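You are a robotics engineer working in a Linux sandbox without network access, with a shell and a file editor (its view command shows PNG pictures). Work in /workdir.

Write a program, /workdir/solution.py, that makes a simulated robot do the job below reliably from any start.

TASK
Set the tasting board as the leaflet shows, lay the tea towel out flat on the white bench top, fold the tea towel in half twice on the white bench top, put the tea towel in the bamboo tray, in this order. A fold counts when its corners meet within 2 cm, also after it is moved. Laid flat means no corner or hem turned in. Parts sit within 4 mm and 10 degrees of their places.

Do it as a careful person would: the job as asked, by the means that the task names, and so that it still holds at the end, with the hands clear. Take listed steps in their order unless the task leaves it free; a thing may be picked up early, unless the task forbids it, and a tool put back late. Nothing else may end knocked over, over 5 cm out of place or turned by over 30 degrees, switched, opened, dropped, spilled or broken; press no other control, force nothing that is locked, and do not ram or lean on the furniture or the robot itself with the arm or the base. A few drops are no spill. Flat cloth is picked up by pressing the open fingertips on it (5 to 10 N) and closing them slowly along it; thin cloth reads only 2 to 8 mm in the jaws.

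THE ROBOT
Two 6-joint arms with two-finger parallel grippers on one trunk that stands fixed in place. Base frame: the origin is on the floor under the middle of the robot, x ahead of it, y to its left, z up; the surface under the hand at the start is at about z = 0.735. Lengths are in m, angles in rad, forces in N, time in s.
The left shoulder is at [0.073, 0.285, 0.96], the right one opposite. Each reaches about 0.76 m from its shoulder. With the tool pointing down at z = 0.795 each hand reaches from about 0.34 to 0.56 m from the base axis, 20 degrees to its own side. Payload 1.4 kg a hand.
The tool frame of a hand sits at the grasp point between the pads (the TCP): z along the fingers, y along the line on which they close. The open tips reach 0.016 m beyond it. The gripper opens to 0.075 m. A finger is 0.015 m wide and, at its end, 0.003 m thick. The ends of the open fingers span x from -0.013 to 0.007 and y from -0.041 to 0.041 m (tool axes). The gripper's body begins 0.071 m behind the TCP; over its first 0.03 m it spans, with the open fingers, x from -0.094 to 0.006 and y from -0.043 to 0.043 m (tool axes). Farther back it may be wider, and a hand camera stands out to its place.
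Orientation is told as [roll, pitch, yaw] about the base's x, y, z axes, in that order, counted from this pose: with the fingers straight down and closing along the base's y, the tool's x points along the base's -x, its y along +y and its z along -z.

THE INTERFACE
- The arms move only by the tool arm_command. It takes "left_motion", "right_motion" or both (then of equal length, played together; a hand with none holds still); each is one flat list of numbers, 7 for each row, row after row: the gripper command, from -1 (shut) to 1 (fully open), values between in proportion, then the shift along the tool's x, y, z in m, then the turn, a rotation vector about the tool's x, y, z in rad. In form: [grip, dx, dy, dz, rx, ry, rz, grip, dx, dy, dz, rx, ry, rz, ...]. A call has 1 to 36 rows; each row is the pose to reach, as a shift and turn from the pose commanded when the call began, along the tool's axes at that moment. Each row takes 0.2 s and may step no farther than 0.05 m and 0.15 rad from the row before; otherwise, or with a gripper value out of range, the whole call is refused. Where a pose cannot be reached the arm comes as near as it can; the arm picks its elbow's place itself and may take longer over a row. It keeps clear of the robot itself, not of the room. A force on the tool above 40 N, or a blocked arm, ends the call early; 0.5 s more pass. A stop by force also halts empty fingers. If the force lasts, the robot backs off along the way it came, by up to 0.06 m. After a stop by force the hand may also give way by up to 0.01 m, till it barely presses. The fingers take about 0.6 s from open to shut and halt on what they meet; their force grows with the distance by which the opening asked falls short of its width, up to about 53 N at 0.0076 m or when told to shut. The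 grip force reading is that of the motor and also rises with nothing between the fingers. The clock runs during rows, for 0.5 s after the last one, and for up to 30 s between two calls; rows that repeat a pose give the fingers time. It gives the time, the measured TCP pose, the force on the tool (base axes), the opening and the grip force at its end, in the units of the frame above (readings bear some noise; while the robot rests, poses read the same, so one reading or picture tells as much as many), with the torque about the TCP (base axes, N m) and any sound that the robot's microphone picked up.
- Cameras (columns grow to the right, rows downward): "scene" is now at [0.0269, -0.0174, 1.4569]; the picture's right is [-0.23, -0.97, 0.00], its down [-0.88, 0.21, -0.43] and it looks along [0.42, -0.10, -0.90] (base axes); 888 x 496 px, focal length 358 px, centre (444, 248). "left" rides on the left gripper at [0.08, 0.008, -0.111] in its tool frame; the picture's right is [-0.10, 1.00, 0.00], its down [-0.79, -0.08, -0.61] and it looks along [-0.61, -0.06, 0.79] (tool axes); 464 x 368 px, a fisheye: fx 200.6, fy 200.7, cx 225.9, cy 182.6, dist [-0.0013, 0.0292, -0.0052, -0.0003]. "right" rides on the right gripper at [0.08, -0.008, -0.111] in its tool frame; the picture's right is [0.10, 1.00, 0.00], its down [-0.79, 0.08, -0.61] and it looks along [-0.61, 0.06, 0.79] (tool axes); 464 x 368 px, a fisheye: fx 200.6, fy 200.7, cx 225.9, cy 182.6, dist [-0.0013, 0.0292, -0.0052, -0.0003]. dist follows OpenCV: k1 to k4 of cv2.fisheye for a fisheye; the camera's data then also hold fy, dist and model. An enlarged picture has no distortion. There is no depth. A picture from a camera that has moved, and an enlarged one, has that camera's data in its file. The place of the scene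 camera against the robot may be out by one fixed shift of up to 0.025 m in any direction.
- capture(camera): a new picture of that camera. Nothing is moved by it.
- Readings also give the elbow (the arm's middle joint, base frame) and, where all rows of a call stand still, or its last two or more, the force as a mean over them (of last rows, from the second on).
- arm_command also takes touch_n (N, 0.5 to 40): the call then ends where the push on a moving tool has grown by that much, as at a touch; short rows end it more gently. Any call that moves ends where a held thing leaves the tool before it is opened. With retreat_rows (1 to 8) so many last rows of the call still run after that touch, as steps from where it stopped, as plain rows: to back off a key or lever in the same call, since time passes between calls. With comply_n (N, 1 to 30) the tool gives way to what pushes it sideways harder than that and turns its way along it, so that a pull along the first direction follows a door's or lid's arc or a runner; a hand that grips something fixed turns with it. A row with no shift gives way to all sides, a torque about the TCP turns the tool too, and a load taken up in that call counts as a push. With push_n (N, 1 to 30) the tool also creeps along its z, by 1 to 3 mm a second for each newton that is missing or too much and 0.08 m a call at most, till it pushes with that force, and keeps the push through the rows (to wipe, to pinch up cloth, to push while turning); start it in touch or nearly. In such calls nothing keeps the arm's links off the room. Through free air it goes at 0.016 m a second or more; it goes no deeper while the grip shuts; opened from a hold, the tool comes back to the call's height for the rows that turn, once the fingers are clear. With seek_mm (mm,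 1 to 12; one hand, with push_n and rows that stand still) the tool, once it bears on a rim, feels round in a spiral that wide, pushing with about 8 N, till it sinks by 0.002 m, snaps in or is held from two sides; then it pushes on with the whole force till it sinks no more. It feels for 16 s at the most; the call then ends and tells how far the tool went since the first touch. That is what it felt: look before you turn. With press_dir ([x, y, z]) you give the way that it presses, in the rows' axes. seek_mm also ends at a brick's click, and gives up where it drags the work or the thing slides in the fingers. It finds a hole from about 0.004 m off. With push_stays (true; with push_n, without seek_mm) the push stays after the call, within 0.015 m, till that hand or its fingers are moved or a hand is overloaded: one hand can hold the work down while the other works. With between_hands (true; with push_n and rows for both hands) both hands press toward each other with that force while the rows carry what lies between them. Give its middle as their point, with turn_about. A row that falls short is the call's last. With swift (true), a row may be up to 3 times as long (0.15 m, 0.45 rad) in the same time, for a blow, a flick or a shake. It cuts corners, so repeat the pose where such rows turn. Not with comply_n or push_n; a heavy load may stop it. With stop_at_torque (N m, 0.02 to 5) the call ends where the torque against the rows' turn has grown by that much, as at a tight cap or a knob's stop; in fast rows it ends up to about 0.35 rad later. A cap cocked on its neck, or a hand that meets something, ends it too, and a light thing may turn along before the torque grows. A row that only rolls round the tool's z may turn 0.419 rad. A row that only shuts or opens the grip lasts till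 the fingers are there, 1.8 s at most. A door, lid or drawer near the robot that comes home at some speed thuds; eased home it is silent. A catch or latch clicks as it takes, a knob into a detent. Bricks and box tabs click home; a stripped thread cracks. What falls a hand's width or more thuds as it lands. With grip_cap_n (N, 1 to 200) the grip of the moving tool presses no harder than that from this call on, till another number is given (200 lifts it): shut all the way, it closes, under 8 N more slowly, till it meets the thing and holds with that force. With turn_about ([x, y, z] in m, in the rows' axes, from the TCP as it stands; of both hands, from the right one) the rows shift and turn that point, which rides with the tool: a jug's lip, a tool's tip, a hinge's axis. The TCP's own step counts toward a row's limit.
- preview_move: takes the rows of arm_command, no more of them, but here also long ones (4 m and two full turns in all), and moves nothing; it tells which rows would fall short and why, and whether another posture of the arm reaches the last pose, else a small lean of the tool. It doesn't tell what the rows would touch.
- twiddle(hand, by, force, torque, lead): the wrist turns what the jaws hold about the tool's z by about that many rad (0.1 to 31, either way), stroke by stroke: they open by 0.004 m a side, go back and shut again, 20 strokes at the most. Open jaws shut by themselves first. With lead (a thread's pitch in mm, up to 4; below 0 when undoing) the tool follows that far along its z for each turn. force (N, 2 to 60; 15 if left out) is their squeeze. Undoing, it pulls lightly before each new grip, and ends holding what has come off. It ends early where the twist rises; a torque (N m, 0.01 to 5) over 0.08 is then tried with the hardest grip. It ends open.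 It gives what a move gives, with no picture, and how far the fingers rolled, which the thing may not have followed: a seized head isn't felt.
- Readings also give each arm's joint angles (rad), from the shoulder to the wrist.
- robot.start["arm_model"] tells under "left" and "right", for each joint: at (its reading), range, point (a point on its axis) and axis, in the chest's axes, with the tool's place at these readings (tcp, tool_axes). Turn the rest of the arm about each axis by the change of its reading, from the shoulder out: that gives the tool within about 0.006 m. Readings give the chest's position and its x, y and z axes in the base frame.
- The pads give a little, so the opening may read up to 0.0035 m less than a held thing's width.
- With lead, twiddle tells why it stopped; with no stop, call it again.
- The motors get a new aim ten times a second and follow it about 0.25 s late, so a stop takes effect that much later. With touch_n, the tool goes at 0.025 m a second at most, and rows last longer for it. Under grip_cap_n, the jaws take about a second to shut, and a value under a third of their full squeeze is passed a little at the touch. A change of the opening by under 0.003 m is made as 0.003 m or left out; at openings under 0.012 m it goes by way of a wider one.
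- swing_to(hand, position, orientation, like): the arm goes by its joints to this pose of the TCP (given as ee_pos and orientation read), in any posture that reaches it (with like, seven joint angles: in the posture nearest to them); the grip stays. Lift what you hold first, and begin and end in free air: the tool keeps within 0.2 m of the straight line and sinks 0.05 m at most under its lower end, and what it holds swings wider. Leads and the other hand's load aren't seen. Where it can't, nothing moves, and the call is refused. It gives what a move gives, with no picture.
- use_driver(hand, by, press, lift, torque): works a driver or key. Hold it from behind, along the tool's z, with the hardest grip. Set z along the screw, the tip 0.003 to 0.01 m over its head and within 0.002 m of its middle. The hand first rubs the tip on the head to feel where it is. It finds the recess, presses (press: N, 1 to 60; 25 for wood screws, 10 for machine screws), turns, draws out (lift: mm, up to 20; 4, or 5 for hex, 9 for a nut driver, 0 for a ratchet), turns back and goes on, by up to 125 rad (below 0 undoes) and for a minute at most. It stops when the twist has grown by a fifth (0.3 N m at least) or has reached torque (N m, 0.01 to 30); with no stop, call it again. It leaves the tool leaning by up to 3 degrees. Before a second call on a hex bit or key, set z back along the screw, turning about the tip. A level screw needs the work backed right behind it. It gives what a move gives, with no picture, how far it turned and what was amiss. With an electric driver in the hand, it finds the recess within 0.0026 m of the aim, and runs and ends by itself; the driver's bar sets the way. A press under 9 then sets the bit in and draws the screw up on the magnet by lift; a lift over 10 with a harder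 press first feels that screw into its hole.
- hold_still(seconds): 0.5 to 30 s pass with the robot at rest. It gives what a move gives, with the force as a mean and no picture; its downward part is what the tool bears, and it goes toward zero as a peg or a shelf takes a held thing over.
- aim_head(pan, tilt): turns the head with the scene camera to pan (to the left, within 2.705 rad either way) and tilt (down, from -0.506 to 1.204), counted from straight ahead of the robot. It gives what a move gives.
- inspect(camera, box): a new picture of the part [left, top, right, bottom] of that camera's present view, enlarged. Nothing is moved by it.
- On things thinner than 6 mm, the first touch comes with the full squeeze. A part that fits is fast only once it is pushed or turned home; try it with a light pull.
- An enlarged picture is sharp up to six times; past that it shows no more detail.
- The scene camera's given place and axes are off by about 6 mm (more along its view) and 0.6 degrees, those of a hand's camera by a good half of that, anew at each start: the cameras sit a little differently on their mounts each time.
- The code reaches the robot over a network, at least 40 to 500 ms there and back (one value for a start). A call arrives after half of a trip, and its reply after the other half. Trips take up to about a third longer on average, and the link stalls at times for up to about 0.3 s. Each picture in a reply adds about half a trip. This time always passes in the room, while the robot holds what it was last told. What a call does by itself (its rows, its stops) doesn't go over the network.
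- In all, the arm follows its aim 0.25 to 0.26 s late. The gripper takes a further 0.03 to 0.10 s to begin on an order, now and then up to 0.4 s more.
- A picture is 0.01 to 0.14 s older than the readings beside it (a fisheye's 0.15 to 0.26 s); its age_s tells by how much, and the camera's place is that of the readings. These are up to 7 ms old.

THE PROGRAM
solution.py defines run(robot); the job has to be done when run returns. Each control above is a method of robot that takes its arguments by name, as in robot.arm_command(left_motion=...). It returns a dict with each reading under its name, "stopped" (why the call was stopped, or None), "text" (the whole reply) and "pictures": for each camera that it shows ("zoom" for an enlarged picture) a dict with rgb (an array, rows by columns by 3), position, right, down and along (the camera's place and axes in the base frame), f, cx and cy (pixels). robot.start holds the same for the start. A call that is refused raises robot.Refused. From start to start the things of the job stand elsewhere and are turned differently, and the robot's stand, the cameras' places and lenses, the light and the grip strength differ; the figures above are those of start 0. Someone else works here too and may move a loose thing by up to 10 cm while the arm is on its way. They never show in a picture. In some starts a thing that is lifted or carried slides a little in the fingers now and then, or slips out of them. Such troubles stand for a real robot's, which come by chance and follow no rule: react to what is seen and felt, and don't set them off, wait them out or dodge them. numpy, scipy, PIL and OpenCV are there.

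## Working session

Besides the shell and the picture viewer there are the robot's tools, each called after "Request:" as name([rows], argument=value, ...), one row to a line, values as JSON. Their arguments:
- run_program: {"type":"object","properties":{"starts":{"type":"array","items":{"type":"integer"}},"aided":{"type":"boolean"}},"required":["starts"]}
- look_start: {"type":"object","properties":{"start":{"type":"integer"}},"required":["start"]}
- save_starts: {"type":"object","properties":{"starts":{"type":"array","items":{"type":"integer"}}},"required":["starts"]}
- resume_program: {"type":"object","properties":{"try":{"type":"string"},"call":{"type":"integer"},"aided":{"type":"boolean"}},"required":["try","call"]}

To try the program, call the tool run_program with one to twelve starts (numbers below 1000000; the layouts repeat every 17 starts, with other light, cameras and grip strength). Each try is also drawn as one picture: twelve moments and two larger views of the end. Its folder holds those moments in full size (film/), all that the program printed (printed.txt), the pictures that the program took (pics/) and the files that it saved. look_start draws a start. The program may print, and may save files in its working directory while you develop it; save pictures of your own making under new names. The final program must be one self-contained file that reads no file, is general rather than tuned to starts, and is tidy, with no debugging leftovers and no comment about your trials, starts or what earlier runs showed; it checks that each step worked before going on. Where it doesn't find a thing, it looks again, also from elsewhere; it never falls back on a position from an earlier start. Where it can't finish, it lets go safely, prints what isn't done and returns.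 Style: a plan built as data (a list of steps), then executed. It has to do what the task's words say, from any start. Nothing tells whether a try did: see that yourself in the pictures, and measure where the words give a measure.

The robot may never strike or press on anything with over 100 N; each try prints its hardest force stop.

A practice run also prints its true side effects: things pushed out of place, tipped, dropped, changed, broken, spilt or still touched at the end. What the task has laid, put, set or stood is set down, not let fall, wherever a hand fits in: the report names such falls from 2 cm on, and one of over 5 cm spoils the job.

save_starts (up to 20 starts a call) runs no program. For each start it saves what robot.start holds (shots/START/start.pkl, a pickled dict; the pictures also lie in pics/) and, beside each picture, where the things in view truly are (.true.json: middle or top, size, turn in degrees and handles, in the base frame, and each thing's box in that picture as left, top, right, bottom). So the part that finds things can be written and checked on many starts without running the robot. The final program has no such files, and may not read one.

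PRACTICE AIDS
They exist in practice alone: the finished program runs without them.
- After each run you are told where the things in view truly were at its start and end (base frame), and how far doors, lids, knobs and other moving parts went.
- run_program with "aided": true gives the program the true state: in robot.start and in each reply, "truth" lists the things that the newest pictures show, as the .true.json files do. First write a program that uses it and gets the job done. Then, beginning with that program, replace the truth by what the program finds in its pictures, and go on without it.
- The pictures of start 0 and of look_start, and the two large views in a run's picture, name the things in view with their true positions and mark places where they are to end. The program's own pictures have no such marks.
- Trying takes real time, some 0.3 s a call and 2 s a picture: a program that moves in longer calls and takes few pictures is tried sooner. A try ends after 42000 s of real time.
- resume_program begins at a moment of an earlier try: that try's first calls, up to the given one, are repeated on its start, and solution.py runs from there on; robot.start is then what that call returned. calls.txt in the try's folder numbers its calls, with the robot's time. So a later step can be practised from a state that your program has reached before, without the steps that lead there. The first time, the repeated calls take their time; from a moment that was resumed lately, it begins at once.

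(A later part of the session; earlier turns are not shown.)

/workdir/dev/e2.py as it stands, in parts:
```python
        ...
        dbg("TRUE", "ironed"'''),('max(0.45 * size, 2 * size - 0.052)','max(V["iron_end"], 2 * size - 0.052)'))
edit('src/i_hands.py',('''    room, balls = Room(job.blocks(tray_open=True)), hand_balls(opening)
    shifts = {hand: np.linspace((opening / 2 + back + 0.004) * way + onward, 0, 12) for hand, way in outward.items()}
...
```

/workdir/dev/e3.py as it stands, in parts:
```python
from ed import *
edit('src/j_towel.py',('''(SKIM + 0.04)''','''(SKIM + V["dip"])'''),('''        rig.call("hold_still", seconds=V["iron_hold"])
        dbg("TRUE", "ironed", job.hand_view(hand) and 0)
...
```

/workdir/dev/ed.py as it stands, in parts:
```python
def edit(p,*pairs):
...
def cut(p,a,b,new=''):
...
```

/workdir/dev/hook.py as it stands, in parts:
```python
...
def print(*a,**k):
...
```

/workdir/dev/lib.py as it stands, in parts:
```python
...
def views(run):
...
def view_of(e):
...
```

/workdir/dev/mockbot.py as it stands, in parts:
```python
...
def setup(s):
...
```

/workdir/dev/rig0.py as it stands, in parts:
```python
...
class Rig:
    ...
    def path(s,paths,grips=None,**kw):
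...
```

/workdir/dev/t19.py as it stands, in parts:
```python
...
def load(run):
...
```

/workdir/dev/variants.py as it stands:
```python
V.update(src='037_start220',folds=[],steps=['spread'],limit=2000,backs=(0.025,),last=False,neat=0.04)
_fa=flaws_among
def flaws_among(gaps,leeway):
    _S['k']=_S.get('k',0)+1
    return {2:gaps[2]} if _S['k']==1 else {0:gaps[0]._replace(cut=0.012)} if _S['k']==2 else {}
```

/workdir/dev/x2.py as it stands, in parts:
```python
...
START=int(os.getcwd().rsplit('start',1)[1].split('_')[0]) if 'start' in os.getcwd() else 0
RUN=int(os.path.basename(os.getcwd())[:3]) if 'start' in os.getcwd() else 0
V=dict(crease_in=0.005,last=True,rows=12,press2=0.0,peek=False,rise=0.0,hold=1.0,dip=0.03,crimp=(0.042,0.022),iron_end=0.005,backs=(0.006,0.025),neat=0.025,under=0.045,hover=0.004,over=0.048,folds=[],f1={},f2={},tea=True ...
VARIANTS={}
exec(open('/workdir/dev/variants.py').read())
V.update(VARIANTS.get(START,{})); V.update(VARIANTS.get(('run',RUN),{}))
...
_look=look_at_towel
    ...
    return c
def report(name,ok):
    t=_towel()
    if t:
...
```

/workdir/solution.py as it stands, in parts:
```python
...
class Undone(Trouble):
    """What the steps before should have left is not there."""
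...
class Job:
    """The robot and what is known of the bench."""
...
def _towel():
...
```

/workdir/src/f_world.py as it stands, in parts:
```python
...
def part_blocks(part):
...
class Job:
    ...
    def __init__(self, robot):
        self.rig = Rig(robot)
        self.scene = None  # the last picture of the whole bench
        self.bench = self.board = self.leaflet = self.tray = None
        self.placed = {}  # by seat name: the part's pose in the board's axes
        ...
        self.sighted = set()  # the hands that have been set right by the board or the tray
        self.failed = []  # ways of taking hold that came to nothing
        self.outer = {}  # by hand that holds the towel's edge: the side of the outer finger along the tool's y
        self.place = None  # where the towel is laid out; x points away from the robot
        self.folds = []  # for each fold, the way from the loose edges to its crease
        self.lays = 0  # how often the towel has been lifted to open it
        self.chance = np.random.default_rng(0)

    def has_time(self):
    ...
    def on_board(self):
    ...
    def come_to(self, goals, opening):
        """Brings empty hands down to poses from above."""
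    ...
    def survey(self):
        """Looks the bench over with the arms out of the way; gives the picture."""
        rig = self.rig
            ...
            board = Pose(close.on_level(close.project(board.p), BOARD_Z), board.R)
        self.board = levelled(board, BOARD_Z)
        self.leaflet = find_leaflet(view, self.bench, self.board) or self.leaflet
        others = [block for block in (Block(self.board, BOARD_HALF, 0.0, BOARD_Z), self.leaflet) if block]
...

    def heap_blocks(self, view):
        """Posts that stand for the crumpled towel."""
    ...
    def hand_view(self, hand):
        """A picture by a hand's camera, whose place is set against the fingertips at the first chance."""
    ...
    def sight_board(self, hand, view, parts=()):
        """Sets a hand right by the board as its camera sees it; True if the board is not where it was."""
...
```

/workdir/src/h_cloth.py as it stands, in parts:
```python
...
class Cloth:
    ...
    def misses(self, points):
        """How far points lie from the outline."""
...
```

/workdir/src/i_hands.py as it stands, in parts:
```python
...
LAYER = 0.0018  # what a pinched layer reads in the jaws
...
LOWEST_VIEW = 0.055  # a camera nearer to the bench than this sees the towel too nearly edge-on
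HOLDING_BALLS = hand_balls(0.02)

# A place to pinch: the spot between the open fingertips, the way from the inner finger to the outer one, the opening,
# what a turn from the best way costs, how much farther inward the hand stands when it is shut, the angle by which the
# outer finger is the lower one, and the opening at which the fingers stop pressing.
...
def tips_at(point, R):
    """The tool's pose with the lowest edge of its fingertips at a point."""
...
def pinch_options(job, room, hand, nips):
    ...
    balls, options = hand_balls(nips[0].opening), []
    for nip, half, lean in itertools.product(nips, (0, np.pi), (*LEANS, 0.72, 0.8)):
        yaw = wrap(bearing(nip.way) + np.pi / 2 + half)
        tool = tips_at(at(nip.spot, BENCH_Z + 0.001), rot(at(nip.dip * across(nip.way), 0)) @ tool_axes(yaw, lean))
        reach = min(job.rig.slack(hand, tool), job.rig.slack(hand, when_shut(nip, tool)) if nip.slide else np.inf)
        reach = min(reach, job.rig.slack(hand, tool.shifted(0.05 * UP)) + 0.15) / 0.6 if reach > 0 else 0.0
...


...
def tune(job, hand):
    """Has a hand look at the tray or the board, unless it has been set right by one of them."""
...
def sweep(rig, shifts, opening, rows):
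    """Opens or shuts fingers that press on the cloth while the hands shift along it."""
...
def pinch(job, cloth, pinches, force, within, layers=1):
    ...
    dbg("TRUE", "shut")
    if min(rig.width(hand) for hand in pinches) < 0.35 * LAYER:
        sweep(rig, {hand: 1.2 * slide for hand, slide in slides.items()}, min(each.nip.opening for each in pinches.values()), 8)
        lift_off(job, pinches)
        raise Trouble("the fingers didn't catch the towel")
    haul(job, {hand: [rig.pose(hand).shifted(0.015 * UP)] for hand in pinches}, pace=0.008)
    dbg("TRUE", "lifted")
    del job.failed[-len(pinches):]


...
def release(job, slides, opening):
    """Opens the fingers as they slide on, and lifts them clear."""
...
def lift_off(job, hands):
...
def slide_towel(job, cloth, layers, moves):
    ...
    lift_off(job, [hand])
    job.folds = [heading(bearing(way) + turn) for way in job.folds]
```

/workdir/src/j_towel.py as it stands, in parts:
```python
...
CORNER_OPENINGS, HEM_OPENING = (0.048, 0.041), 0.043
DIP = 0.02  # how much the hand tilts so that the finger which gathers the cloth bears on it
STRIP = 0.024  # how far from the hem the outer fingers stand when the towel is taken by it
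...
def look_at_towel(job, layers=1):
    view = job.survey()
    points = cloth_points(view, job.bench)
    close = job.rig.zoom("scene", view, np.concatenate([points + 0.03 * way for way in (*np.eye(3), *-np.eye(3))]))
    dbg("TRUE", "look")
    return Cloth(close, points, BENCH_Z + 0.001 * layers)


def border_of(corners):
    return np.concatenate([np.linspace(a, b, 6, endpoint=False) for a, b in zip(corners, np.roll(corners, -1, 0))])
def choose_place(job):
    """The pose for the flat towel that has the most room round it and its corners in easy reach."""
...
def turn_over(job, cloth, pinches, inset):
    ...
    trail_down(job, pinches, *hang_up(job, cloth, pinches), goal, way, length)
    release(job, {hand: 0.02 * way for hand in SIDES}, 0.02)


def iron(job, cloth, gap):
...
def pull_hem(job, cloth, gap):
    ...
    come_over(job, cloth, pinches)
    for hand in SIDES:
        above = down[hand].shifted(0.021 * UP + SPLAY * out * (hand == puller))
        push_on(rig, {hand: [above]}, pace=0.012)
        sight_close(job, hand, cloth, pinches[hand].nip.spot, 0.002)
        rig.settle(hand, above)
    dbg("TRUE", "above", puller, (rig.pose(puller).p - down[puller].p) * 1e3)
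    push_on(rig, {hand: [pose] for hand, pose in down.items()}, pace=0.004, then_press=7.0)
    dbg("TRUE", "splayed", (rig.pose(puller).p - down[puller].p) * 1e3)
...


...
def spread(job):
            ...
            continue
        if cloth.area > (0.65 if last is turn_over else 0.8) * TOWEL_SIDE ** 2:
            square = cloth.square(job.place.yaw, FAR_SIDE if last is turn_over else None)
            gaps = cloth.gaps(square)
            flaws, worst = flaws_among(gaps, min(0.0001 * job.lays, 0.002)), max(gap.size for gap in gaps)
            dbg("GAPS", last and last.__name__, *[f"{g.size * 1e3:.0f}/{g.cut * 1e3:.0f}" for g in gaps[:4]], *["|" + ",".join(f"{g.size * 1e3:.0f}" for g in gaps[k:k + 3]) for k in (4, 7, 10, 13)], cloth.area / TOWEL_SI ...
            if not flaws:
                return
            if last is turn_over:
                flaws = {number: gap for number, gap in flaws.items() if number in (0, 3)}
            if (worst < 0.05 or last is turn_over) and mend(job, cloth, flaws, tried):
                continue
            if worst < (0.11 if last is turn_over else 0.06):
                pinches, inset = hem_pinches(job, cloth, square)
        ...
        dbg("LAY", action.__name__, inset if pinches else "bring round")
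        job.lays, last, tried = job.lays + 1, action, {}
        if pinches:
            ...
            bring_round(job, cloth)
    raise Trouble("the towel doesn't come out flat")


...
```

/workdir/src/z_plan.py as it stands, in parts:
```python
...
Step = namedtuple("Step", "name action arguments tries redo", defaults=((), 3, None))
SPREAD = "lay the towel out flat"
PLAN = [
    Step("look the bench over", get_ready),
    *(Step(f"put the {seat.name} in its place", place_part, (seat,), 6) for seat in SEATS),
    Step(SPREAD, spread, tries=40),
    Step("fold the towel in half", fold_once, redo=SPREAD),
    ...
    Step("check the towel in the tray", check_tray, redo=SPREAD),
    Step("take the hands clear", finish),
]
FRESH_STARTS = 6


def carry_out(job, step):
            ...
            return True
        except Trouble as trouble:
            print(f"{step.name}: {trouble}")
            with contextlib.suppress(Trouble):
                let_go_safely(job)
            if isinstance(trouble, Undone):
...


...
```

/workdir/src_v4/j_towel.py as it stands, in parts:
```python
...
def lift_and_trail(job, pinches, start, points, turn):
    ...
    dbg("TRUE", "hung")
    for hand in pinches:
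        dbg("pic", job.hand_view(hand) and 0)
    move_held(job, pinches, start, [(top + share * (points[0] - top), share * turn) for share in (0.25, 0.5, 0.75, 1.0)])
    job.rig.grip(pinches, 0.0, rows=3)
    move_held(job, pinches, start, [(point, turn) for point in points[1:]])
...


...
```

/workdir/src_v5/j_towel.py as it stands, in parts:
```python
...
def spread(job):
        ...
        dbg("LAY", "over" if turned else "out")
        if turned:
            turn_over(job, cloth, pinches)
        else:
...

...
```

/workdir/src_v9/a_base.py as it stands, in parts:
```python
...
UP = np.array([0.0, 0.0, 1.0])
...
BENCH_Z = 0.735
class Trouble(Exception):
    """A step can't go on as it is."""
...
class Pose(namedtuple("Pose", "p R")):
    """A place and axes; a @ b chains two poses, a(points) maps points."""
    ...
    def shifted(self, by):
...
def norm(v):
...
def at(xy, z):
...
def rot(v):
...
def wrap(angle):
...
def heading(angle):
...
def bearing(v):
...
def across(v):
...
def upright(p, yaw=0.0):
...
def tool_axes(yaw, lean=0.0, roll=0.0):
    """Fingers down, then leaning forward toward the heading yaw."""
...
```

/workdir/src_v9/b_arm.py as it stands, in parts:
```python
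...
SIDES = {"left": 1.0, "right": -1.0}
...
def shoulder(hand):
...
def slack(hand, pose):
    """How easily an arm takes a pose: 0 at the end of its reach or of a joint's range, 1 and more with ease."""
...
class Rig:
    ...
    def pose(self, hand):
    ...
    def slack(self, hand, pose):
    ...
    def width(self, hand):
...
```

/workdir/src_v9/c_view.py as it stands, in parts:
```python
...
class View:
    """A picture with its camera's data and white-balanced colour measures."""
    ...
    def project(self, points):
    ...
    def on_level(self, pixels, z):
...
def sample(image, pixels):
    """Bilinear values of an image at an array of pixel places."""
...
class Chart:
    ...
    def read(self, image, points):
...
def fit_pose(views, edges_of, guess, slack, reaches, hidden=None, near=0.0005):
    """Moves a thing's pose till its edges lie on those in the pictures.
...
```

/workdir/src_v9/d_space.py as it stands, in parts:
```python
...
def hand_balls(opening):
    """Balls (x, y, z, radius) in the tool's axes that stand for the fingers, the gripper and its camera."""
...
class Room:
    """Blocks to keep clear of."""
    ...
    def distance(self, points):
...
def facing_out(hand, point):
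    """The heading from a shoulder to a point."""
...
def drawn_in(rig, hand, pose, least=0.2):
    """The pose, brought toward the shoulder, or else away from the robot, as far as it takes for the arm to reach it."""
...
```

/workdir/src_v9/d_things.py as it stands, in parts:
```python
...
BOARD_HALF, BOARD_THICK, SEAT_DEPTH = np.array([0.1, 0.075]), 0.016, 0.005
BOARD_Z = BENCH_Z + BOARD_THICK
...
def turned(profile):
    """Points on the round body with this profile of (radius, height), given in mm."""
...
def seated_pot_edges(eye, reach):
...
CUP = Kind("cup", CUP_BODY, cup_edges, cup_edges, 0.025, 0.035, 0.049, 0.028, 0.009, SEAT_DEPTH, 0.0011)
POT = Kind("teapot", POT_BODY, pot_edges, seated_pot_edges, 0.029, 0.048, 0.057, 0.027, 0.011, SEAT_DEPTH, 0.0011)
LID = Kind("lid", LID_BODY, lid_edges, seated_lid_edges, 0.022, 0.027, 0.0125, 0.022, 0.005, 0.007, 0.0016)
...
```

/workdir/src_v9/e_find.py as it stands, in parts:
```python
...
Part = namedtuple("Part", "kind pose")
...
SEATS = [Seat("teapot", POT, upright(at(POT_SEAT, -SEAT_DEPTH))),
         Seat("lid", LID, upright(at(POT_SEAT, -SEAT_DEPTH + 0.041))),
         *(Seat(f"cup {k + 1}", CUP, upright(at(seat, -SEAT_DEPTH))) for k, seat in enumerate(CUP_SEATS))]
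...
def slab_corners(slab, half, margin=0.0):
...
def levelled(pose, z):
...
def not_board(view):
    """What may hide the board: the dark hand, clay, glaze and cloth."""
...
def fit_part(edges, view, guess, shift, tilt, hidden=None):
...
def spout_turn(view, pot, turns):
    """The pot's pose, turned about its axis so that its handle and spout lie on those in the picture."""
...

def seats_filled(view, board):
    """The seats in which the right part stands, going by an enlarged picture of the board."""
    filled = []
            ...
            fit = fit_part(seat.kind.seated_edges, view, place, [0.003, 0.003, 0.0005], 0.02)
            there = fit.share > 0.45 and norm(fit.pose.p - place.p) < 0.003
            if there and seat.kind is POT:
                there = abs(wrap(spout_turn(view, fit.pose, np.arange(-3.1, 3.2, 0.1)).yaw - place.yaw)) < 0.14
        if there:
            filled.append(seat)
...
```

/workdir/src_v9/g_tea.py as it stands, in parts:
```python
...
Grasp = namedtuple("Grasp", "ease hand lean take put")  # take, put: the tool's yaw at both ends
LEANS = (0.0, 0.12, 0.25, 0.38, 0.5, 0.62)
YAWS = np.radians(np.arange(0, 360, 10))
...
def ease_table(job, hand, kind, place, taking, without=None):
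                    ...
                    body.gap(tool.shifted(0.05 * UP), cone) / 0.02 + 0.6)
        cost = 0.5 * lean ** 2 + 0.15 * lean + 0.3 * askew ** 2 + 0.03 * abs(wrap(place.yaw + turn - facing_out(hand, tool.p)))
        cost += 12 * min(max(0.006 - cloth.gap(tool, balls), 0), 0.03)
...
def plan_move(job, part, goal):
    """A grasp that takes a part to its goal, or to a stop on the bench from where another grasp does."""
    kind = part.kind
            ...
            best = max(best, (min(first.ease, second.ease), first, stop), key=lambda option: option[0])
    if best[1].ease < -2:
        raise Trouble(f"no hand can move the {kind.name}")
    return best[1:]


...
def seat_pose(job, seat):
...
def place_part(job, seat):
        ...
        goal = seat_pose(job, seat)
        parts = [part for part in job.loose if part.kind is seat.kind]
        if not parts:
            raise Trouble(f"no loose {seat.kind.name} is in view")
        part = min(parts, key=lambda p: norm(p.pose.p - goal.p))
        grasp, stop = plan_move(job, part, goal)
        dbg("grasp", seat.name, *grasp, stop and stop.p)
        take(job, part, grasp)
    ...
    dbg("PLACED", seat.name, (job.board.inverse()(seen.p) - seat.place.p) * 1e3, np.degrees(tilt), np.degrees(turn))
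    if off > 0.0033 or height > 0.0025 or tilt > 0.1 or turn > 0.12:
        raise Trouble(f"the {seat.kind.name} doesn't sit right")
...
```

```bash
cd /workdir/runs; awk '$1>=101 && $1<=153' 018_start201/dbg.txt | cut -c1-170; ls 018_start201; grep -h PLACED 0{16,17,18,37}_*/dbg.txt | awk '{print $4}' | sort | uniq -c; grep -h "PLACED lid" 0{16,17,18,37}_*/dbg.txt | tr -d '[]' | awk '{printf "%s ", $7}'; echo; grep -h "PRINT put the" 0{16,17,18,37}_*/dbg.txt | cut -d: -f2 | sort | uniq -c
```

```text
 101  105.5 not a cup [ 0.554 -0.588] 0.0
 101  105.5 survey [ 0.5   -0.407  0.751] -87.3342 ['teapot'] ('lid', [0.367, -0.467, 0.735]) ('cup', [0.263, -0.291, 0.735]) ('cup', [0.351, -0.238, 0.735]) ('cup', [0.3
 101  105.5 grasp lid 0.7142 right 0.0 5.7596 1.6173 None
 106  115.9 shares 1.0
 106  115.9 part seen [-0.892  1.062  0.961] [0.034 0.185 0.   ]
 110  118.9 shares 1.0
 110  118.9 part seen [0.545 1.735 0.558] [ 0.081 -0.303  0.   ]
 114  122.0 shares 1.0
 114  122.0 part seen [-0.215 -0.282 -0.165] [-0.009 -0.267  0.   ]
 114  122.0 at grasp [ 0.692  1.811 -0.446]
 117  126.9 width 0.0125 17.6
 122  135.1 shares 0.9231 0.8947
 122  135.1 held [ 0.905  0.512 -0.72 ] [ 0.415 -1.506  0.011]
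 122  135.1 slab seen [ 4.272 -2.767 -2.821] [0.044 1.343 0.225] 0.886
 122  135.1 seat False [-7.017  2.92  31.218] 2.0723 -0.2877
 126  138.8 shares 0.7949 0.8718
 126  138.8 held [-0.281  0.189  0.223] [-0.077 -0.604 -0.002]
 126  138.8 slab seen [-1.302 -2.356 -0.084] [ 0.048 -0.398 -0.34 ] 0.9067
 126  138.8 seat False [ 2.187  4.924 13.192] 0.8484 0.5317
 130  142.4 shares 0.8462 0.8718
 130  142.4 held [-0.054 -0.138  0.091] [ 0.101 -0.436  0.007]
 130  142.4 slab seen [ 0.176 -0.251  0.252] [-0.048 -0.049  0.013] 0.8728
 130  142.4 seat False [ 0.632  1.273 11.324] 0.7065 -0.2199
 133  145.7 slab seen [-0.226  0.106 -0.388] [0.067 0.186 0.026] 0.8553
 133  145.7 seat True [1.1   0.869 2.629] 0.7689 -0.2386
 137  149.1 shares 0.7632 0.7895
 137  149.1 held [-0.464 -0.232  0.342] [-0.105 -0.265 -0.007]
 137  149.1 slab seen [0.205 0.153 0.169] [ 0.025  0.013 -0.004] 0.8761
 137  149.1 seat False [ 0.005 -0.537 11.803] 0.3325 -0.0279
 140  152.4 slab seen [-0.208 -0.521 -0.445] [-0.055  0.073 -0.018] 0.8756
 140  152.4 seat True [ 0.227 -0.229  2.396] 0.2925 0.0121
 144  155.8 shares 0.8158 0.8462
 144  155.8 held [-0.984  0.295  0.4  ] [0.41  0.686 0.027]
 144  155.8 slab seen [-0.166  0.511  0.623] [ 0.041 -0.228  0.007] 0.8717
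 144  155.8 seat False [-1.053  0.689  7.379] 0.8514 0.0724
 147  159.1 slab seen [ 0.063  0.081 -0.297] [ 0.015  0.19  -0.017] 0.8767
 147  159.1 seat True [-0.543 -0.165  1.79 ] 0.9281 0.0405
 151  163.2 slab seen [ 0.788 -0.177  0.955] [-0.072 -0.237 -0.011] 0.8053
 152  163.2 shares 0.5909 0.5652
 152  163.2 PLACED lid [ 0.622 -0.617  3.02 ] 0.0879 0.0
 152  163.2 PRINT put the lid in its place: the lid doesn't sit right
calls.pkl
calls.txt
dbg.txt
film
film.png
marks.pkl
pics
printed.txt
solution.py
views.pkl
    105 cup
     35 lid
     36 teapot
1.152 0.046 1.415 0.589 0.14 1.417 1.3 0.467 0.037 0.606 0.792 0.952 0.246 -0.002 0.483 0.842 0.338 1.373 0.464 1.357 0.116 3.02 1.17 0.547 1.27 -0.158 0.149 0.737 0.163 1.242 1.311 1.034 1.039 -0.046 0.621 
      1  left hand out of reach, approached as far as the arm can
     12  no hand can move the cup
      5  no hand can move the teapot
      5  no loose lid is in view
      1  stopped in row 5 (right hand)
      2  the cup doesn't go into its place
      2  the cup doesn't sit right
      2  the folded towel is out of reach
      7  the hand's camera doesn't show the board or the tray clearly
      2  the hand's camera doesn't show the cup clearly
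      5  the hand's camera doesn't show the teapot clearly
      1  the lid doesn't go into its place
      1  the lid doesn't sit right
      1  the teapot doesn't go into its place
      1  the teapot doesn't sit right
      2  the teapot isn't where it was
```

```bash
cd /workdir/dev; python3 - <<'E'
exec(open('lib.py').read())
W=views('018_start201'); e=W[max(W)]
for n in (152,164,199):
    k=max(x for x in W if x<=n); print(k,[(t['name'],t.get('centre'),t.get('top_z'),t.get('tilt')) for t in W[k]['truth'] if 'lid' in t['name'] or 'pot' in t['name']])
print(e['truth'][0].keys())
import json; print([ (t['name'],list(t.keys())) for t in json.load(open(glob.glob('/workdir/shots/5/pics/*scene*.true.json')[0]))][:12] if isinstance(json.load(open(glob.glob('/workdir/shots/5/pics/*scene*.true.json')[0])),list) else json.load(open(glob.glob('/workdir/shots/5/pics/*scene*.true.json')[0])).keys())
E
ls; cat mock.py | head -60
```

```text
152 [('clay teapot', [0.55, -0.409, 0.769], None, 0), ('teapot lid', [0.551, -0.409, 0.799], None, 0)]
164 [('clay teapot', [0.55, -0.409, 0.769], None, 0), ('teapot lid', [0.551, -0.409, 0.799], None, 0)]
199 [('clay teapot', [0.55, -0.409, 0.769], None, 0), ('teapot lid', [0.551, -0.409, 0.799], None, 0)]
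dict_keys(['name', 'centre', 'size', 'yaw', 'tilt', 'foot_top_z'])
dict_keys(['time_s', 'things'])
__pycache__
big.py
brief.sh
brief2.sh
build.py
cams.py
chain.py
chain2.py
chain3.py
collect1.py
corn.py
cv.py
d7.pkl
e1.py
e2.py
e3.py
ed.py
fitk.py
flat.pkl
hook.py
hv.py
k0.py
kc.py
keep.py
keep_037_start208.pkl
keep_037_start217.pkl
keep_037_start220.pkl
layouts.py
lib.py
mock.py
mock4.py
mock6.py
mockbot.py
nips.py
ov.py
pin.pkl
pin.py
raw.py
rig0.py
roll.pkl
rr.py
seq.py
show.py
sv.py
t1.py
t10.py
t11.py
t12.py
t13.py
t14.py
t15.py
t16.py
t17.py
t18.py
t19.py
t2.py
t20.py
t21.py
t22.py
t23.py
t24.py
t25.py
t26.py
t27.py
t28.py
t29.py
t3.py
t30.py
t31.py
t32.py
t33.py
t34.py
t35.py
t4.py
t40.py
t41.py
t42.py
t43.py
t44.py
t45.py
t46.py
t47.py
t48.py
t49.py
t5.py
t50.py
t51.py
t58.py
t59.py
t6.py
t60.pkl
t60.py
t61.py
t7.py
t8.py
t9.py
tops.py
tv.py
variants.py
variants4.py
variants6.py
x1.py
x2.py
x3.py
x4.py
x5.py
x6.py
x7.py
x8.py
"""kinematic dry run of the towel steps on synthetic towels"""
import lib
from t16 import *
import json,time
exec(open('x2.py').read().split('class TimeUp')[0]); lib.V=V
exec(open('mockbot.py').read())
if __name__=='__main__':
    lib.dbg=lambda *a:None
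    W=views('010_start2'); heap=cloth_of(view_of(W[292]))
    for s in [int(a) for a in sys.argv[1:]]:
        rb,job=setup(s%17)
        if s%17==14: job.leaflet=None
        job.park(); job.place=P=choose_place(job); print(s,P.p[:2].round(2),end=' ')
        h=TOWEL_SIDE/2; rect=lambda x0,x1,y0,y1:P(lifted([[x0,y0],[x1,y0],[x1,y1],[x0,y1]],0))[:,:2]
        def lay(c): job.park(); lay_out(job,c,choose_corners(job,c,0.048,0),INSET)
        def over(c,f=turn_over,d=INSET):
            job.park(); p=hem_pinches(job,c,c.square(P.yaw))
            if not p[0]: raise Trouble('no hem')
            f(job,c,*p)
        def strokes(c,near):
            sq=c.square(P.yaw,near); out=''
            for g in c.gaps(sq):
                if flaw(g)>1: job.park(); out+='y' if stroke(job,c,sq,g) else 'N'
            if 'N' in out: raise Trouble(out)
        if os.environ.get('HEAP'): trial('heap',rb,lay,heap); trial('round',rb,bring_round,job,heap)
        rb.verbose=len(sys.argv)==2; trial('over',rb,over,synth(rect(-h,h,-h,h))); trial('hemlay',rb,over,synth(rect(-h,h,-h,h)),lay_out,0.024); cl=P.p[0]-0.26-h
        e=0.03; 0 and trial('ears',rb,strokes,synth(P(lifted([[-h,-h+e],[-h+e,-h],[h-e,-h],[h,-h+e],[h,h-e],[h-e,h],[-h+e,h],[-h,h-e]],0))[:,:2]),None)
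        0 and trial('hem',rb,strokes,synth(rect(-h-min(cl,.05),h-.032-min(cl,.05),-h,h)),1)
        L={}; pl=choose_lay
        def spy(job,fold,p,w,way,turn,goals): L['p']=pl(job,fold,p,w,way,turn,goals); L['way']=way; L['pin']=p; return L['p']
        lib.choose_lay=spy; sl=slide_towel
        def spy2(job,c,l,m): L['goal']=m[0][1]; sl(job,c,l,m)
        lib.slide_towel=spy2
        def laid(w): way=L['way']; g=L['p'][-1].point+way*0.02; u=across(way[:2]); return synth(np.array([g[:2]-b*way[:2]+e*w*u for b,e in ((0,-1),(0,1),(h,1),(h,-1))]))
        def seq(*cs):
            it=iter(cs); lib.look_at_towel=lambda job,l=1:(job.park(),next(it)())[1]
        def show(): print(L['p'][-1].point[:2].round(2),*['%.2f'%x for x,_ in held_poses(job,rb.room,L['pin'],L['p'][-1]).values()],end=' ')
        if rb.verbose: lib.dbg=lambda *a:a[0] in('slide','crease pinches','lengthwise') and print('\n',*a)
        seq(lambda:synth(rect(-h,h,-h,h)),lambda:laid(h)); trial('f1',rb,fold_once,job)
        if job.folds:
            show(); c=laid(h); seq(lambda:c); trial('turn',rb,turn_lengthwise,job)
            c=synth(L['goal']+SQUARE*[h/2,h]@np.array([job.folds[-1],across(job.folds[-1])])); seq(lambda:c,lambda:laid(h/2)); trial('f2',rb,fold_again,job)
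        if len(job.folds)==2:
            show(); c=laid(h/2); seq(lambda:c); trial('turn',rb,turn_to_tray,job)
            w=into_tray(job); g=job.tray.p[:2]-(TRAY_HALF[0]+0.11+h/2)*w; c=synth(g+SQUARE@np.array([w,across(w)])*h/2); seq(lambda:c,lambda:c); trial('tray',rb,put_in_tray,job)
        lib.choose_lay=pl; print()
```

```bash
cd /workdir/dev; cat mockbot.py; cat > t62.py <<'E'
exec(open('lib.py').read())
import re
def dbg(*a): pass
for run in sorted(glob.glob('/workdir/runs/037_start2*'))+sorted(glob.glob('/workdir/runs/018_start*')):
    if not __import__('os').path.exists(run+'/views.pkl'): continue
    W=pickle.load(open(run+'/views.pkl','rb')); L=open(run+'/dbg.txt').read().splitlines()
    n=next((int(l.split()[0]) for l in L if 'STEP lay the towel' in l),None)
    if n is None: continue
    sc=[e for e in W if e['n']>n and e['cam']=='scene'][:2]; close=view_of(sc[1])
    l=next(l for l in L if ' survey ' in l and int(l.split()[0])>n); m=re.search(r'survey \[(.*?)\] (\S+)',l); p=np.array(m[1].split(),float)
    b=fit_pose([close],board_edges,upright(p,np.radians(float(m[2]))),[0.003,0.003,0.003,0.008,0.008,0.02],[0.003,0.0015,0.001],[not_board(close)]).pose
    b=levelled(Pose(close.on_level(close.project(b.p),BOARD_Z),b.R),BOARD_Z); s=''
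    for seat in SEATS:
        place=b@seat.place
        if seat.kind is LID:
            mouth = sample(close.light, close.project(place(turned([(8, 10), (13, 10)])))).mean()
            belly = np.percentile(sample(close.light, close.project(place(turned([(24, 4)])))), 70); s+=' | %.2f'%(mouth/belly); continue
        f=fit_part(seat.kind.seated_edges,close,place,[0.003,0.003,0.0005],0.02); s+=' | %.2f %.1f'%(f.share,norm(f.pose.p-place.p)*1e3)
        if seat.kind is POT:
            f=fit_part(lambda eye,r:seated_pot_edges(eye,1),close,place,[0.003,0.003,0.0005],0.02); s+=' (%.2f %.1f) %.2f'%(f.share,norm(f.pose.p-place.p)*1e3,wrap(spout_turn(close,f.pose,np.arange(-3.1,3.2,0.1)).yaw-place.yaw))
    print(run[-12:],len(re.findall(r"'",l.split('(')[0]))//2,s)
E
python3 t62.py
```

```text
class Robot:
    class Refused(Exception): pass
    def __init__(s,st):
        s.start={k:v for k,v in st.items() if k!='pictures'}; s.st=dict(s.start); s.worst=9; s.rows=0; s.gap=1; s.room=None; s.clear=1
        s.P={h:Rig(s).reading(h) for h in SIDES}
    def preview_move(s,**k): return dict(text='')
    def hold_still(s,**k): return dict(s.st,stopped=None,text='')
    def arm_command(s,**k):
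        rows={}; where=[f.name for f in __import__('traceback').extract_stack() if f.name not in('move','play','call','_c','arm_command','trial','<module>','push_on','haul')][-2:]
        for h in SIDES:
            if h+'_motion' not in k: continue
            R=np.reshape(k[h+'_motion'],(-1,7)); assert len(R)<=36; P0=s.P[h]; last=P0; rows[h]=[]
            for r in R:
                P=P0@Pose(r[1:4],rot(r[4:])); m=3 if k.get('swift') else 1; assert norm(P.p-last.p)<0.0501*m and norm(rotvec(last.R.T@P.R))<0.1501*m; last=P; A=P; P=P.shifted(UP*max(BENCH_Z+0.001-tips_of(P)[2],0)); rows[h].append(A)
                w=min(slack(h,P),body_gap(h,A)/0.015)
                if w<s.worst: s.worst=w; s.swhere=(h[0],P.p.round(2).tolist(),*where)
                if s.room:
                    B=hand_balls(max((r[0]+1)/2*.075,0.002)); g=s.room.gap(P,B)
                    if g<s.clear: s.clear=g; s.where=(h[0],P.p.round(2).tolist(),int(np.argmin([Room([b]).gap(P,B) for b in s.room.blocks])),*where)
            s.P[h]=A; s.st[h+'_ee_pos']=P.p; s.st[h+'_orientation']=Rotation.from_matrix(P.R@TOOL_DOWN).as_euler('xyz'); s.st[h+'_gripper_width']=max((r[0]+1)/2*.075,0.006)
            s.st[h+"_contact_force"]=[0,0,0]; s.st[h+'_joint angles']=np.insert(joints_for(h,P),2,0)
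        s.rows+=len(R)
        if k.get('swift') and 0: h='left'; print('swift',[round(float(norm(b.p-a.p)),3) for a,b in zip(rows[h],rows[h][1:])],[round(float(P.R[2,2]),2) for P in rows[h]])
        for i in range(0,len(R),2):
            g=arms_gap({h:rows[h][i] if h in rows else s.P[h] for h in SIDES},hand_balls(0.02))
            if g<s.gap: s.gap=g; s.gwhere=where+[np.round([rows[h][i].p if h in rows else s.P[h].p for h in SIDES],2).tolist(),[round((rows[h][i] if h in rows else s.P[h]).R[2,2],2) for h in SIDES]]
        return dict(s.st,stopped=None,text='')
def synth(poly):
    mid=np.mean(poly,0); pic=dict(position=[*mid,1.5],right=[0,-1,0],down=[-1,0,0],along=[0,0,-1],f=900,cx=300,cy=300,rgb=np.full((600,600,3),200,np.uint8))
    v=View(pic,np.full(3,200.)); cv2.fillPoly(pic['rgb'],[np.round(v.project(lifted(poly,BENCH_Z))).astype(np.int32)],(70,140,138)); return Cloth(View(pic,np.full(3,200.)),lifted(poly,BENCH_Z))
def setup(s):
    st=pickle.load(open(f'/workdir/shots/{s}/start.pkl','rb')); rb=Robot(st); job=Job(rb)
    T={t['name']:t for t in json.load(open(glob.glob(f'/workdir/shots/{s}/pics/*scene*.true.json')[0]))['things']}
    b=T['white bench top']; job.bench=upright(b['top'],np.radians(b['yaw']+90)); b=T['tasting board']; job.board=upright(at(b['centre'],BOARD_Z),np.radians(b['yaw']))
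    job.tray=upright(at(job.bench([-0.16,0.335,0]),BENCH_Z),job.bench.yaw); job.placed={x.name:x.place for x in SEATS}
    job.leaflet=find_leaflet(View(st['pictures']['scene']),job.bench,job.board) if s!=14 else None; job.sighted=set(SIDES); job.survey=job.park; job.hand_view=lambda h:None
    rb.room=Room(job.blocks(tray_open=True)); return rb,job
lib.sight_cloth=lambda *a:None
def trial(name,rb,f,*a):
    rb.worst,rb.gap,rb.clear,rb.rows=9,1,1,0; t=time.time()
    try: f(*a); r=''
    except Trouble as x: r=str(x)
    bad=[f'slack {rb.worst:.2f} {rb.swhere}']*int(rb.worst<-0.1) if rb.worst<9 else []
    if rb.clear<0.002: bad.append(f'clear {rb.clear*1e3:.0f} {rb.where}')
    if rb.gap<0: bad.append(f'gap {rb.gap*1e3:.0f} {rb.gwhere}')
    print(name+('['+' '.join(bad+[r]).replace("'",'')+']' if bad or r else ''),end=' ')
_hang=lib.hang_up
def _h(job,c,p):
    t,a=_hang(job,c,p); return t,0.25
lib.hang_up=_h
037_start204 5  | 0.28 0.4 (0.42 2.3) -0.02 | 0.96 | 1.00 1.0 | 1.00 0.5 | 1.00 1.1
037_start205 5  | 0.39 2.4 (0.56 1.9) -0.01 | 0.90 | 0.99 0.8 | 0.98 1.2 | 0.99 1.7
037_start206 5  | 0.29 1.1 (0.45 0.9) -0.09 | 0.87 | 1.00 0.6 | 1.00 1.5 | 1.00 1.9
037_start207 5  | 0.45 0.7 (0.65 1.0) -0.03 | 0.91 | 1.00 1.5 | 1.00 0.8 | 1.00 1.2
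037_start208 5  | 0.36 2.1 (0.49 1.1) -0.02 | 0.91 | 1.00 1.3 | 1.00 1.1 | 1.00 0.8
037_start210 5  | 0.32 1.7 (0.48 1.1) -0.07 | 0.86 | 0.77 1.9 | 0.69 0.7 | 0.69 0.8
037_start211 5  | 0.35 0.3 (0.47 0.6) -0.00 | 0.93 | 1.00 1.5 | 1.00 0.3 | 1.00 1.1
037_start213 5  | 0.30 0.9 (0.48 2.8) -0.05 | 0.83 | 1.00 1.2 | 1.00 0.9 | 1.00 0.6
037_start214 5  | 0.40 1.4 (0.54 0.8) -0.03 | 0.92 | 1.00 1.1 | 1.00 1.6 | 1.00 0.6
037_start216 5  | 0.33 1.6 (0.51 0.9) -0.00 | 0.93 | 1.00 0.9 | 1.00 1.6 | 1.00 1.8
037_start217 5  | 0.36 2.0 (0.43 1.0) -0.11 | 0.93 | 1.00 1.0 | 1.00 0.8 | 1.00 1.5
037_start220 5  | 0.29 1.1 (0.47 1.7) -0.03 | 0.94 | 1.00 1.0 | 1.00 1.0 | 1.00 1.6
018_start188 5  | 0.40 0.5 (0.56 1.3) -0.01 | 0.92 | 1.00 0.4 | 1.00 2.2 | 1.00 1.0
018_start189 5  | 0.30 1.2 (0.43 1.3) -0.08 | 0.87 | 1.00 0.5 | 1.00 1.4 | 1.00 1.3
018_start190 5  | 0.37 1.4 (0.53 1.6) -0.04 | 0.90 | 1.00 1.3 | 1.00 2.1 | 1.00 1.9
018_start191 5  | 0.40 1.0 (0.59 0.7) -0.03 | 0.91 | 1.00 1.8 | 1.00 0.4 | 1.00 1.0
018_start192 3  | 0.31 1.1 (0.55 1.1) -0.02 | 0.95 | 0.00 0.0 | 1.00 0.6 | 0.00 0.0
018_start193 5  | 0.39 0.4 (0.39 1.3) -0.07 | 0.92 | 1.00 1.4 | 1.00 1.9 | 1.00 0.5
018_start194 5  | 0.34 0.9 (0.49 1.1) -0.00 | 0.95 | 0.99 0.5 | 1.00 1.2 | 1.00 1.4
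018_start197 5  | 0.38 1.5 (0.57 0.7) -0.03 | 0.91 | 1.00 1.0 | 1.00 1.7 | 1.00 2.2
018_start198 5  | 0.36 0.8 (0.54 1.0) 0.04 | 0.93 | 1.00 0.7 | 1.00 0.8 | 1.00 0.9
018_start200 5  | 0.33 1.2 (0.34 2.3) -0.15 | 0.88 | 1.00 0.4 | 1.00 1.4 | 1.00 2.2
018_start201 4  | 0.37 1.0 (0.56 1.1) -0.01 | 0.84 | 0.80 0.9 | 0.77 1.1 | 0.77 0.2
018_start202 5  | 0.34 1.3 (0.52 1.0) 0.01 | 0.96 | 1.00 0.6 | 1.00 0.8 | 1.00 1.1
```

```bash
cd /workdir; cp -r src src_v10; cat dev/ed.py; cat > /tmp/e1.py <<'E'
import sys; sys.path.insert(0,'/workdir/dev')
from ed import edit
edit('src/g_tea.py',
 ('LEANS = (0.0, 0.12, 0.25, 0.38, 0.5, 0.62)','LEANS = (-0.3, -0.15, 0.0, 0.12, 0.25, 0.38, 0.5, 0.62)'),
 ('cost = 0.5 * lean ** 2 + 0.15 * lean + 0.3','cost = 0.5 * lean ** 2 + 0.15 * max(lean, -4 * lean) + 0.3'),
 ('''    """A grasp that takes a part to its goal, or to a stop on the bench from where another grasp does."""''',
  '''    """A grasp that takes a part to its goal, or to a stop on the bench from where another grasp does; or None."""'''),
 ('''    if best[1].ease < -2:
        raise Trouble(f"no hand can move the {kind.name}")
    return best[1:]
''','''    return best[1:] if best[1].ease > -2 else None


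def draw_board_in(job):
    """Sets the fingertips in an empty seat and draws the board a little toward the nearer shoulder, if there is room."""
    rig, hand = job.rig, min(SIDES, key=lambda each: norm(job.board.p - shoulder(each)))
    spot = min((job.board(seat.place.p) for seat in SEATS if seat.kind is CUP and seat.name not in job.placed),
               key=lambda p: norm(p - shoulder(hand)))
    yaw, others = facing_out(hand, spot), Room(block for part in job.loose for block in part_blocks(part))
    tool = max((tips_at(spot, tool_axes(yaw, lean)) for lean in LEANS), key=lambda pose: min(rig.slack(hand, pose), 0.6))
    pull = -0.045 * at(heading(yaw), 0)
    if rig.slack(hand, tool) < 0.1 or others.distance(border_of(slab_corners(job.board, BOARD_HALF)) + pull).min() < 0.02:
        return
    job.come_to({hand: drawn_in(rig, hand, tool.shifted(0.05 * UP))}, 0.012)
    if not job.sight_board(hand, job.hand_view(hand), job.on_board()):
        rig.move({hand: [tool.shifted(0.02 * UP), tool]}, pace=0.008, then_press=4.0)
        rig.move({hand: [rig.pose(hand).shifted(pull)]}, pace=0.006, press=4.0)
        lift_off(job, [hand])
'''),
 ('''        parts = [part for part in job.loose if part.kind is seat.kind]
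        if not parts:
            raise Trouble(f"no loose {seat.kind.name} is in view")
        part = min(parts, key=lambda p: norm(p.pose.p - goal.p))
        grasp, stop = plan_move(job, part, goal)
''','''        parts = sorted((part for part in job.loose if part.kind is seat.kind), key=lambda p: norm(p.pose.p - goal.p))
        if not parts:
            if seat not in seats_filled(job.board_view, job.board, 2.0):
                raise Trouble(f"no loose {seat.kind.name} is in view")
            job.placed[seat.name] = seat.place
            return
        part, move = next(((part, move) for part in parts for move in [plan_move(job, part, goal)] if move), (None, None))
        if not move:
            if min(norm((goal.p - shoulder(hand))[:2]) for hand in SIDES) > 0.55:
                draw_board_in(job)
            raise Trouble(f"no hand can move the {seat.kind.name}")
        grasp, stop = move
'''),
 ('if off > 0.0033 or height > 0.0025 or','if off > 0.0033 or height > 0.55 * seat.kind.drop or'),
)
open('src/g_tea.py','a').write('''

def check_board(job):
    """Takes the parts that have left their seats for loose again."""
    filled = set()
    for _ in range(3):
        job.survey()
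        filled.update(seat.name for seat in seats_filled(job.board_view, job.board, 2.0))
        if filled >= set(job.placed):
            return
    job.placed = {name: place for name, place in job.placed.items() if name in filled}
''')
edit('src/e_find.py',
 ('''def seats_filled(view, board):
    """The seats in which the right part stands, going by an enlarged picture of the board."""''',
  '''def seats_filled(view, board, leeway=1.0):
    """The seats in which the right part stands, going by an enlarged picture of the board."""'''),
 ('''            there = fit.share > 0.45 and norm(fit.pose.p - place.p) < 0.003
            if there and seat.kind is POT:
                there = abs(wrap(spout_turn(view, fit.pose, np.arange(-3.1, 3.2, 0.1)).yaw - place.yaw)) < 0.14
''','''            there = fit.share * leeway > (0.3 if seat.kind is POT else 0.55) and norm(fit.pose.p - place.p) < 0.0025 * leeway
            if there and seat.kind is POT:
                there = abs(wrap(spout_turn(view, fit.pose, np.arange(-3.1, 3.2, 0.1)).yaw - place.yaw)) < 0.12 * leeway
'''))
edit('src/f_world.py',
 ('''        self.scene = None  # the last picture of the whole bench
''','''        self.scene = self.board_view = None  # the last pictures of the whole bench and of the board
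'''),
 ('''        self.failed = []  # ways of taking hold that came to nothing
''','''        self.failed = []  # ways of taking hold that came to nothing
        self.misses = dict.fromkeys(SIDES, 0)  # by hand: how many pinches in a row it has missed
'''),
 ('''        self.lays = 0  # how often the towel has been lifted to open it
''','''        self.lays = 0  # how often the towel has been lifted to open it
        self.turned_over = False  # whether it lies as it was turned over, with its far hem turned in
'''),
 ('''        self.board = levelled(board, BOARD_Z)
        self.leaflet''','''        self.board, self.board_view = levelled(board, BOARD_Z), close
        self.leaflet'''))
edit('src/i_hands.py',
 ('''itertools.product(nips, (0, np.pi), (*LEANS, 0.72, 0.8)):
        yaw = wrap(bearing(nip.way) + np.pi / 2 + half)
        tool = tips_at(at(nip.spot, BENCH_Z + 0.001), rot(at(nip.dip * across(nip.way), 0)) @ tool_axes(yaw, lean))
''','''itertools.product(nips, (0, np.pi), CLOTH_LEANS):
        yaw, dip = wrap(bearing(nip.way) + np.pi / 2 + half), nip.dip + (nip.dip > 0) * MORE_DIP[job.misses[hand] % 3]
        tool = tips_at(at(nip.spot, BENCH_Z + 0.001), rot(at(dip * across(nip.way), 0)) @ tool_axes(yaw, lean))
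'''),
 ('''HOLDING_BALLS = hand_balls(0.02)
''','''HOLDING_BALLS = hand_balls(0.02)
CLOTH_LEANS = (0.0, 0.12, 0.25, 0.38, 0.5, 0.62, 0.72, 0.8)
MORE_DIP = (0.0, 0.04, -0.03)  # for the first, second and third try at a pinch
'''),
 ('''    if min(rig.width(hand) for hand in pinches) < 0.35 * LAYER:
        sweep(''','''    for hand in pinches:
        job.misses[hand] = (job.misses[hand] + 1) * (rig.width(hand) < 0.35 * LAYER)
    if any(job.misses[hand] for hand in pinches):
        sweep('''),
 ('''        raise Trouble("the fingers didn't catch the towel")
''','''        raise Trouble("the fingers didn't catch the towel")
    job.turned_over = False
'''),
 ('''    job.folds = [heading(bearing(way) + turn) for way in job.folds]''','''    job.folds, job.turned_over = [heading(bearing(way) + turn) for way in job.folds], False'''),
)
edit('src/j_towel.py',
 ('DIP = 0.02 ','DIP = 0.025 '),
 ('''    release(job, {hand: 0.02 * way for hand in SIDES}, 0.02)
''','''    release(job, {hand: 0.02 * way for hand in SIDES}, 0.02)
    job.turned_over = True
'''),
 ('''    job.survey()
    for hand in SIDES:
        tune(job, hand)
    job.folds, last, tried = [], None, {}
    while job.has_time():
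        cloth, job.place = look_at_towel(job), choose_place(job)
        pinches, action = None, lay_out if last is turn_over else turn_over
''','''    for hand in SIDES:
        tune(job, hand)
    job.folds, tried = [], {}
    while job.has_time():
        cloth, job.place, turned = look_at_towel(job), choose_place(job), job.turned_over
        pinches, action = None, lay_out if turned else turn_over
'''),
 ('(0.65 if last is turn_over else 0.8)','(0.65 if turned else 0.8)'),
 ('FAR_SIDE if last is turn_over else None','FAR_SIDE if turned else None'),
 ('dbg("GAPS", last and last.__name__,','dbg("GAPS", turned,'),
 ('''            if last is turn_over:
                flaws''','''            if turned:
                flaws'''),
 ('(worst < 0.05 or last is turn_over)','(worst < 0.05 or turned)'),
 ('if worst < (0.11 if last is turn_over else 0.06):','if worst < (0.11 if turned else 0.06) and max(job.misses.values()) % 4 < 3:'),
 ('job.lays, last, tried = job.lays + 1, action, {}','job.lays, tried = job.lays + 1, {}'),
)
edit('src/z_plan.py',
 ('''PLAN = [
    Step("look the bench over", get_ready),
    *(Step(f"put the {seat.name} in its place", place_part, (seat,), 6) for seat in SEATS),
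''','''SET_BOARD = [Step(f"put the {seat.name} in its place", place_part, (seat,), 8) for seat in SEATS]
PLAN = [
    Step("look the bench over", get_ready),
    *SET_BOARD,
'''),
 ('''    Step("take the hands clear", finish),''','''    Step("check the board", check_board),
    *SET_BOARD,
    Step("take the hands clear", finish),'''))
E
python3 /tmp/e1.py; cd dev; cat > t63.py <<'E'
import lib,json,time
from lib import *
exec(open('mockbot.py').read().split('lib.sight_cloth')[0])
lib.dbg=lambda *a:None
for s in [int(a) for a in sys.argv[1:]]:
    rb,job=setup(s); job.placed={}
    T=json.load(open(glob.glob(f'/workdir/shots/{s}/pics/*scene*.true.json')[0]))['things']
    K={'clay teapot':POT,'teapot lid':LID}
    job.loose=[Part(K.get(t['name'],CUP),upright(at(t['centre'],BENCH_Z),np.radians(t.get('yaw') or 0))) for t in T if t['name'] in K or 'cup' in t['name']]
    job.cloth_blocks=job.heap_blocks(View(pickle.load(open(f'/workdir/shots/{s}/start.pkl','rb'))['pictures']['scene']))
    out=''
    for seat in SEATS:
        goal=seat_pose(job,seat); parts=sorted((p for p in job.loose if p.kind is seat.kind),key=lambda p:norm(p.pose.p-goal.p))
        part,mv=next(((p,m) for p in parts for m in [plan_move(job,p,goal)] if m),(None,None))
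        out+=' | '+(f'{mv[0].hand[0]} {mv[0].ease:.2f} ln{mv[0].lean}{" stop" if mv[1] else ""}' if mv else f'NONE({len(parts)})')
        job.placed[seat.name]=seat.place; job.loose=[p for p in job.loose if p is not part]
    print(s,out,flush=True)
E
time python3 t63.py 5 8 11 14 15 2
```

```text
def edit(p,*pairs):
    p='/workdir/'+p; s=open(p).read()
    for a,b in pairs:
        assert s.count(a)==1,(p,a[:60],s.count(a))
        s=s.replace(a,b)
    open(p,'w').write(s)
def cut(p,a,b,new=''):
    p='/workdir/'+p; s=open(p).read(); i=s.index(a); j=s.index(b,i) if b else len(s); open(p,'w').write(s[:i]+new+s[j:])
5  | r 0.79 ln0.0 | r 0.77 ln0.0 | r 0.89 ln-0.15 | r 0.73 ln0.0 | r 0.88 ln-0.15
8  | r 0.70 ln-0.15 stop | l 0.38 ln0.62 | l 0.94 ln0.0 | r 0.71 ln0.62 stop | r 0.97 ln0.12 stop
11  | r 0.81 ln0.0 | r 0.74 ln0.0 | r 0.86 ln0.38 | r 0.58 ln0.38 | r 0.78 ln0.5
14  | r 0.79 ln0.0 | r 0.71 ln0.0 | r 0.98 ln0.0 | r 0.94 ln0.0 | r 0.99 ln0.0
15  | r 0.80 ln0.0 | r 0.73 ln0.0 | r 0.99 ln0.0 | r 0.89 ln0.0 | r 0.99 ln0.0
2  | r 0.44 ln0.62 | r 0.48 ln0.5 | r 0.97 ln0.12 | r 0.84 ln-0.15 | r 0.96 ln0.0
real	0m19.091s
user	0m18.938s
sys	0m0.145s
```

```bash
cd /workdir; cat > /tmp/e2.py <<'E'
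import sys; sys.path.insert(0,'/workdir/dev')
from ed import edit,cut
edit('src/z_plan.py',
 ('''        except Trouble as trouble:
            print(f"{step.name}: {trouble}")
            with contextlib.suppress(Trouble):
''','''        except MISHAPS as trouble:
            dbg("BUG" if not isinstance(trouble, Trouble) else "", "" if isinstance(trouble, Trouble) else _tb.format_exc())
            print(f"{step.name}: {trouble}")
            with contextlib.suppress(*MISHAPS):
'''),
 ('''FRESH_STARTS = 6
''','''FRESH_STARTS = 6
MISHAPS = (Trouble, LookupError, ValueError, cv2.error)  # a picture that shows too little can leave nothing to reckon with
'''))
edit('src/j_towel.py',('raise Trouble("the towel doesn\'t come out flat")','raise Undone("the towel doesn\'t come out flat")'))
cut('dev/x2.py','def report',None,'''def mismatch():
    t=_towel()
    if not t: return None,np.zeros(6,int)
    C=np.array(t['own_corners']); return t,(np.sort(norm(C[:,None]-C)[np.triu_indices(4,1)])*1000).round().astype(int)
def report(job,name,ok):
    if ok and name in('fold_once','fold_again'): _look(job,2*len(job.folds))
    t,d=mismatch()
    if t:
        z=(np.array(t['own_corners'])[:,2]*1000-735).round().astype(int)
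        txt=f"{name[:7]} {'' if ok else 'FAILED'} {t.get('lies_open')} {z if name=='spread' else d[:2] if d[-1]>200 else d[-3:]} L{job.lays} t{_time.time()-_S['t0']:.0f}"
        print(txt) if name in('spread','fold_once','fold_again','check_tray') else dbg('PRINT',txt)
    return d
def main(robot):
    job=Job(robot); dbg('V',START,V); number=0; redo=V['redo']; names=[s.name for s in PLAN]
    while number<len(PLAN) and number<=V['stop']:
        step=PLAN[number]
        if step.action is place_part and not V['tea']: number+=1; continue
        dbg('STEP',step.name)
        try:
            ok=carry_out(job,step)
            d=report(job,step.action.__name__,ok) if 5<number<14 else None
        except TimeUp: print('time up in',step.name,job.lays); break
        except Exception: print('BUG',_tb.format_exc()[-300:]); dbg(_tb.format_exc()); ok=False
        if ok and step.action is fold_once and d[1]>30: ok=False
        if step.action is check_board: dbg('BOARD',list(job.placed)); len(job.placed)<5 and print('board',list(job.placed)); ok=False
        if ok or step.action is place_part: number+=1
        elif number and redo and _time.time()-_S['t0']<V['limit']-V['spare']: redo-=1; number=6; job.lays=0
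        else: break
''')
edit('dev/x2.py',('limit=7000,redo=1','limit=8500,spare=1500,redo=6'))
open('dev/variants.py','w').write('''if START%2: V['f1']=dict(openings=(0.043,0.043),gathered=0.0)
VARIANTS={172:dict(stop=3),192:dict(stop=5)}
''')
E
python3 /tmp/e2.py; cd dev; python3 build.py x2.py; python3 - <<'E'
import ast,builtins,sys
src=open('/workdir/solution.py').read(); t=ast.parse(src)
import symtable
top=symtable.symtable(src,'s','exec'); G={s.get_name() for s in top.get_symbols() if s.is_assigned() or s.is_imported() or s.is_namespace()}|set(dir(builtins))
def walk(tb):
    for s in tb.get_symbols():
        if s.is_global() and s.get_name() not in G: print('undefined',tb.get_name(),s.get_name())
    for c in tb.get_children(): walk(c)
walk(top)
E
```

```text
2946 lines
```

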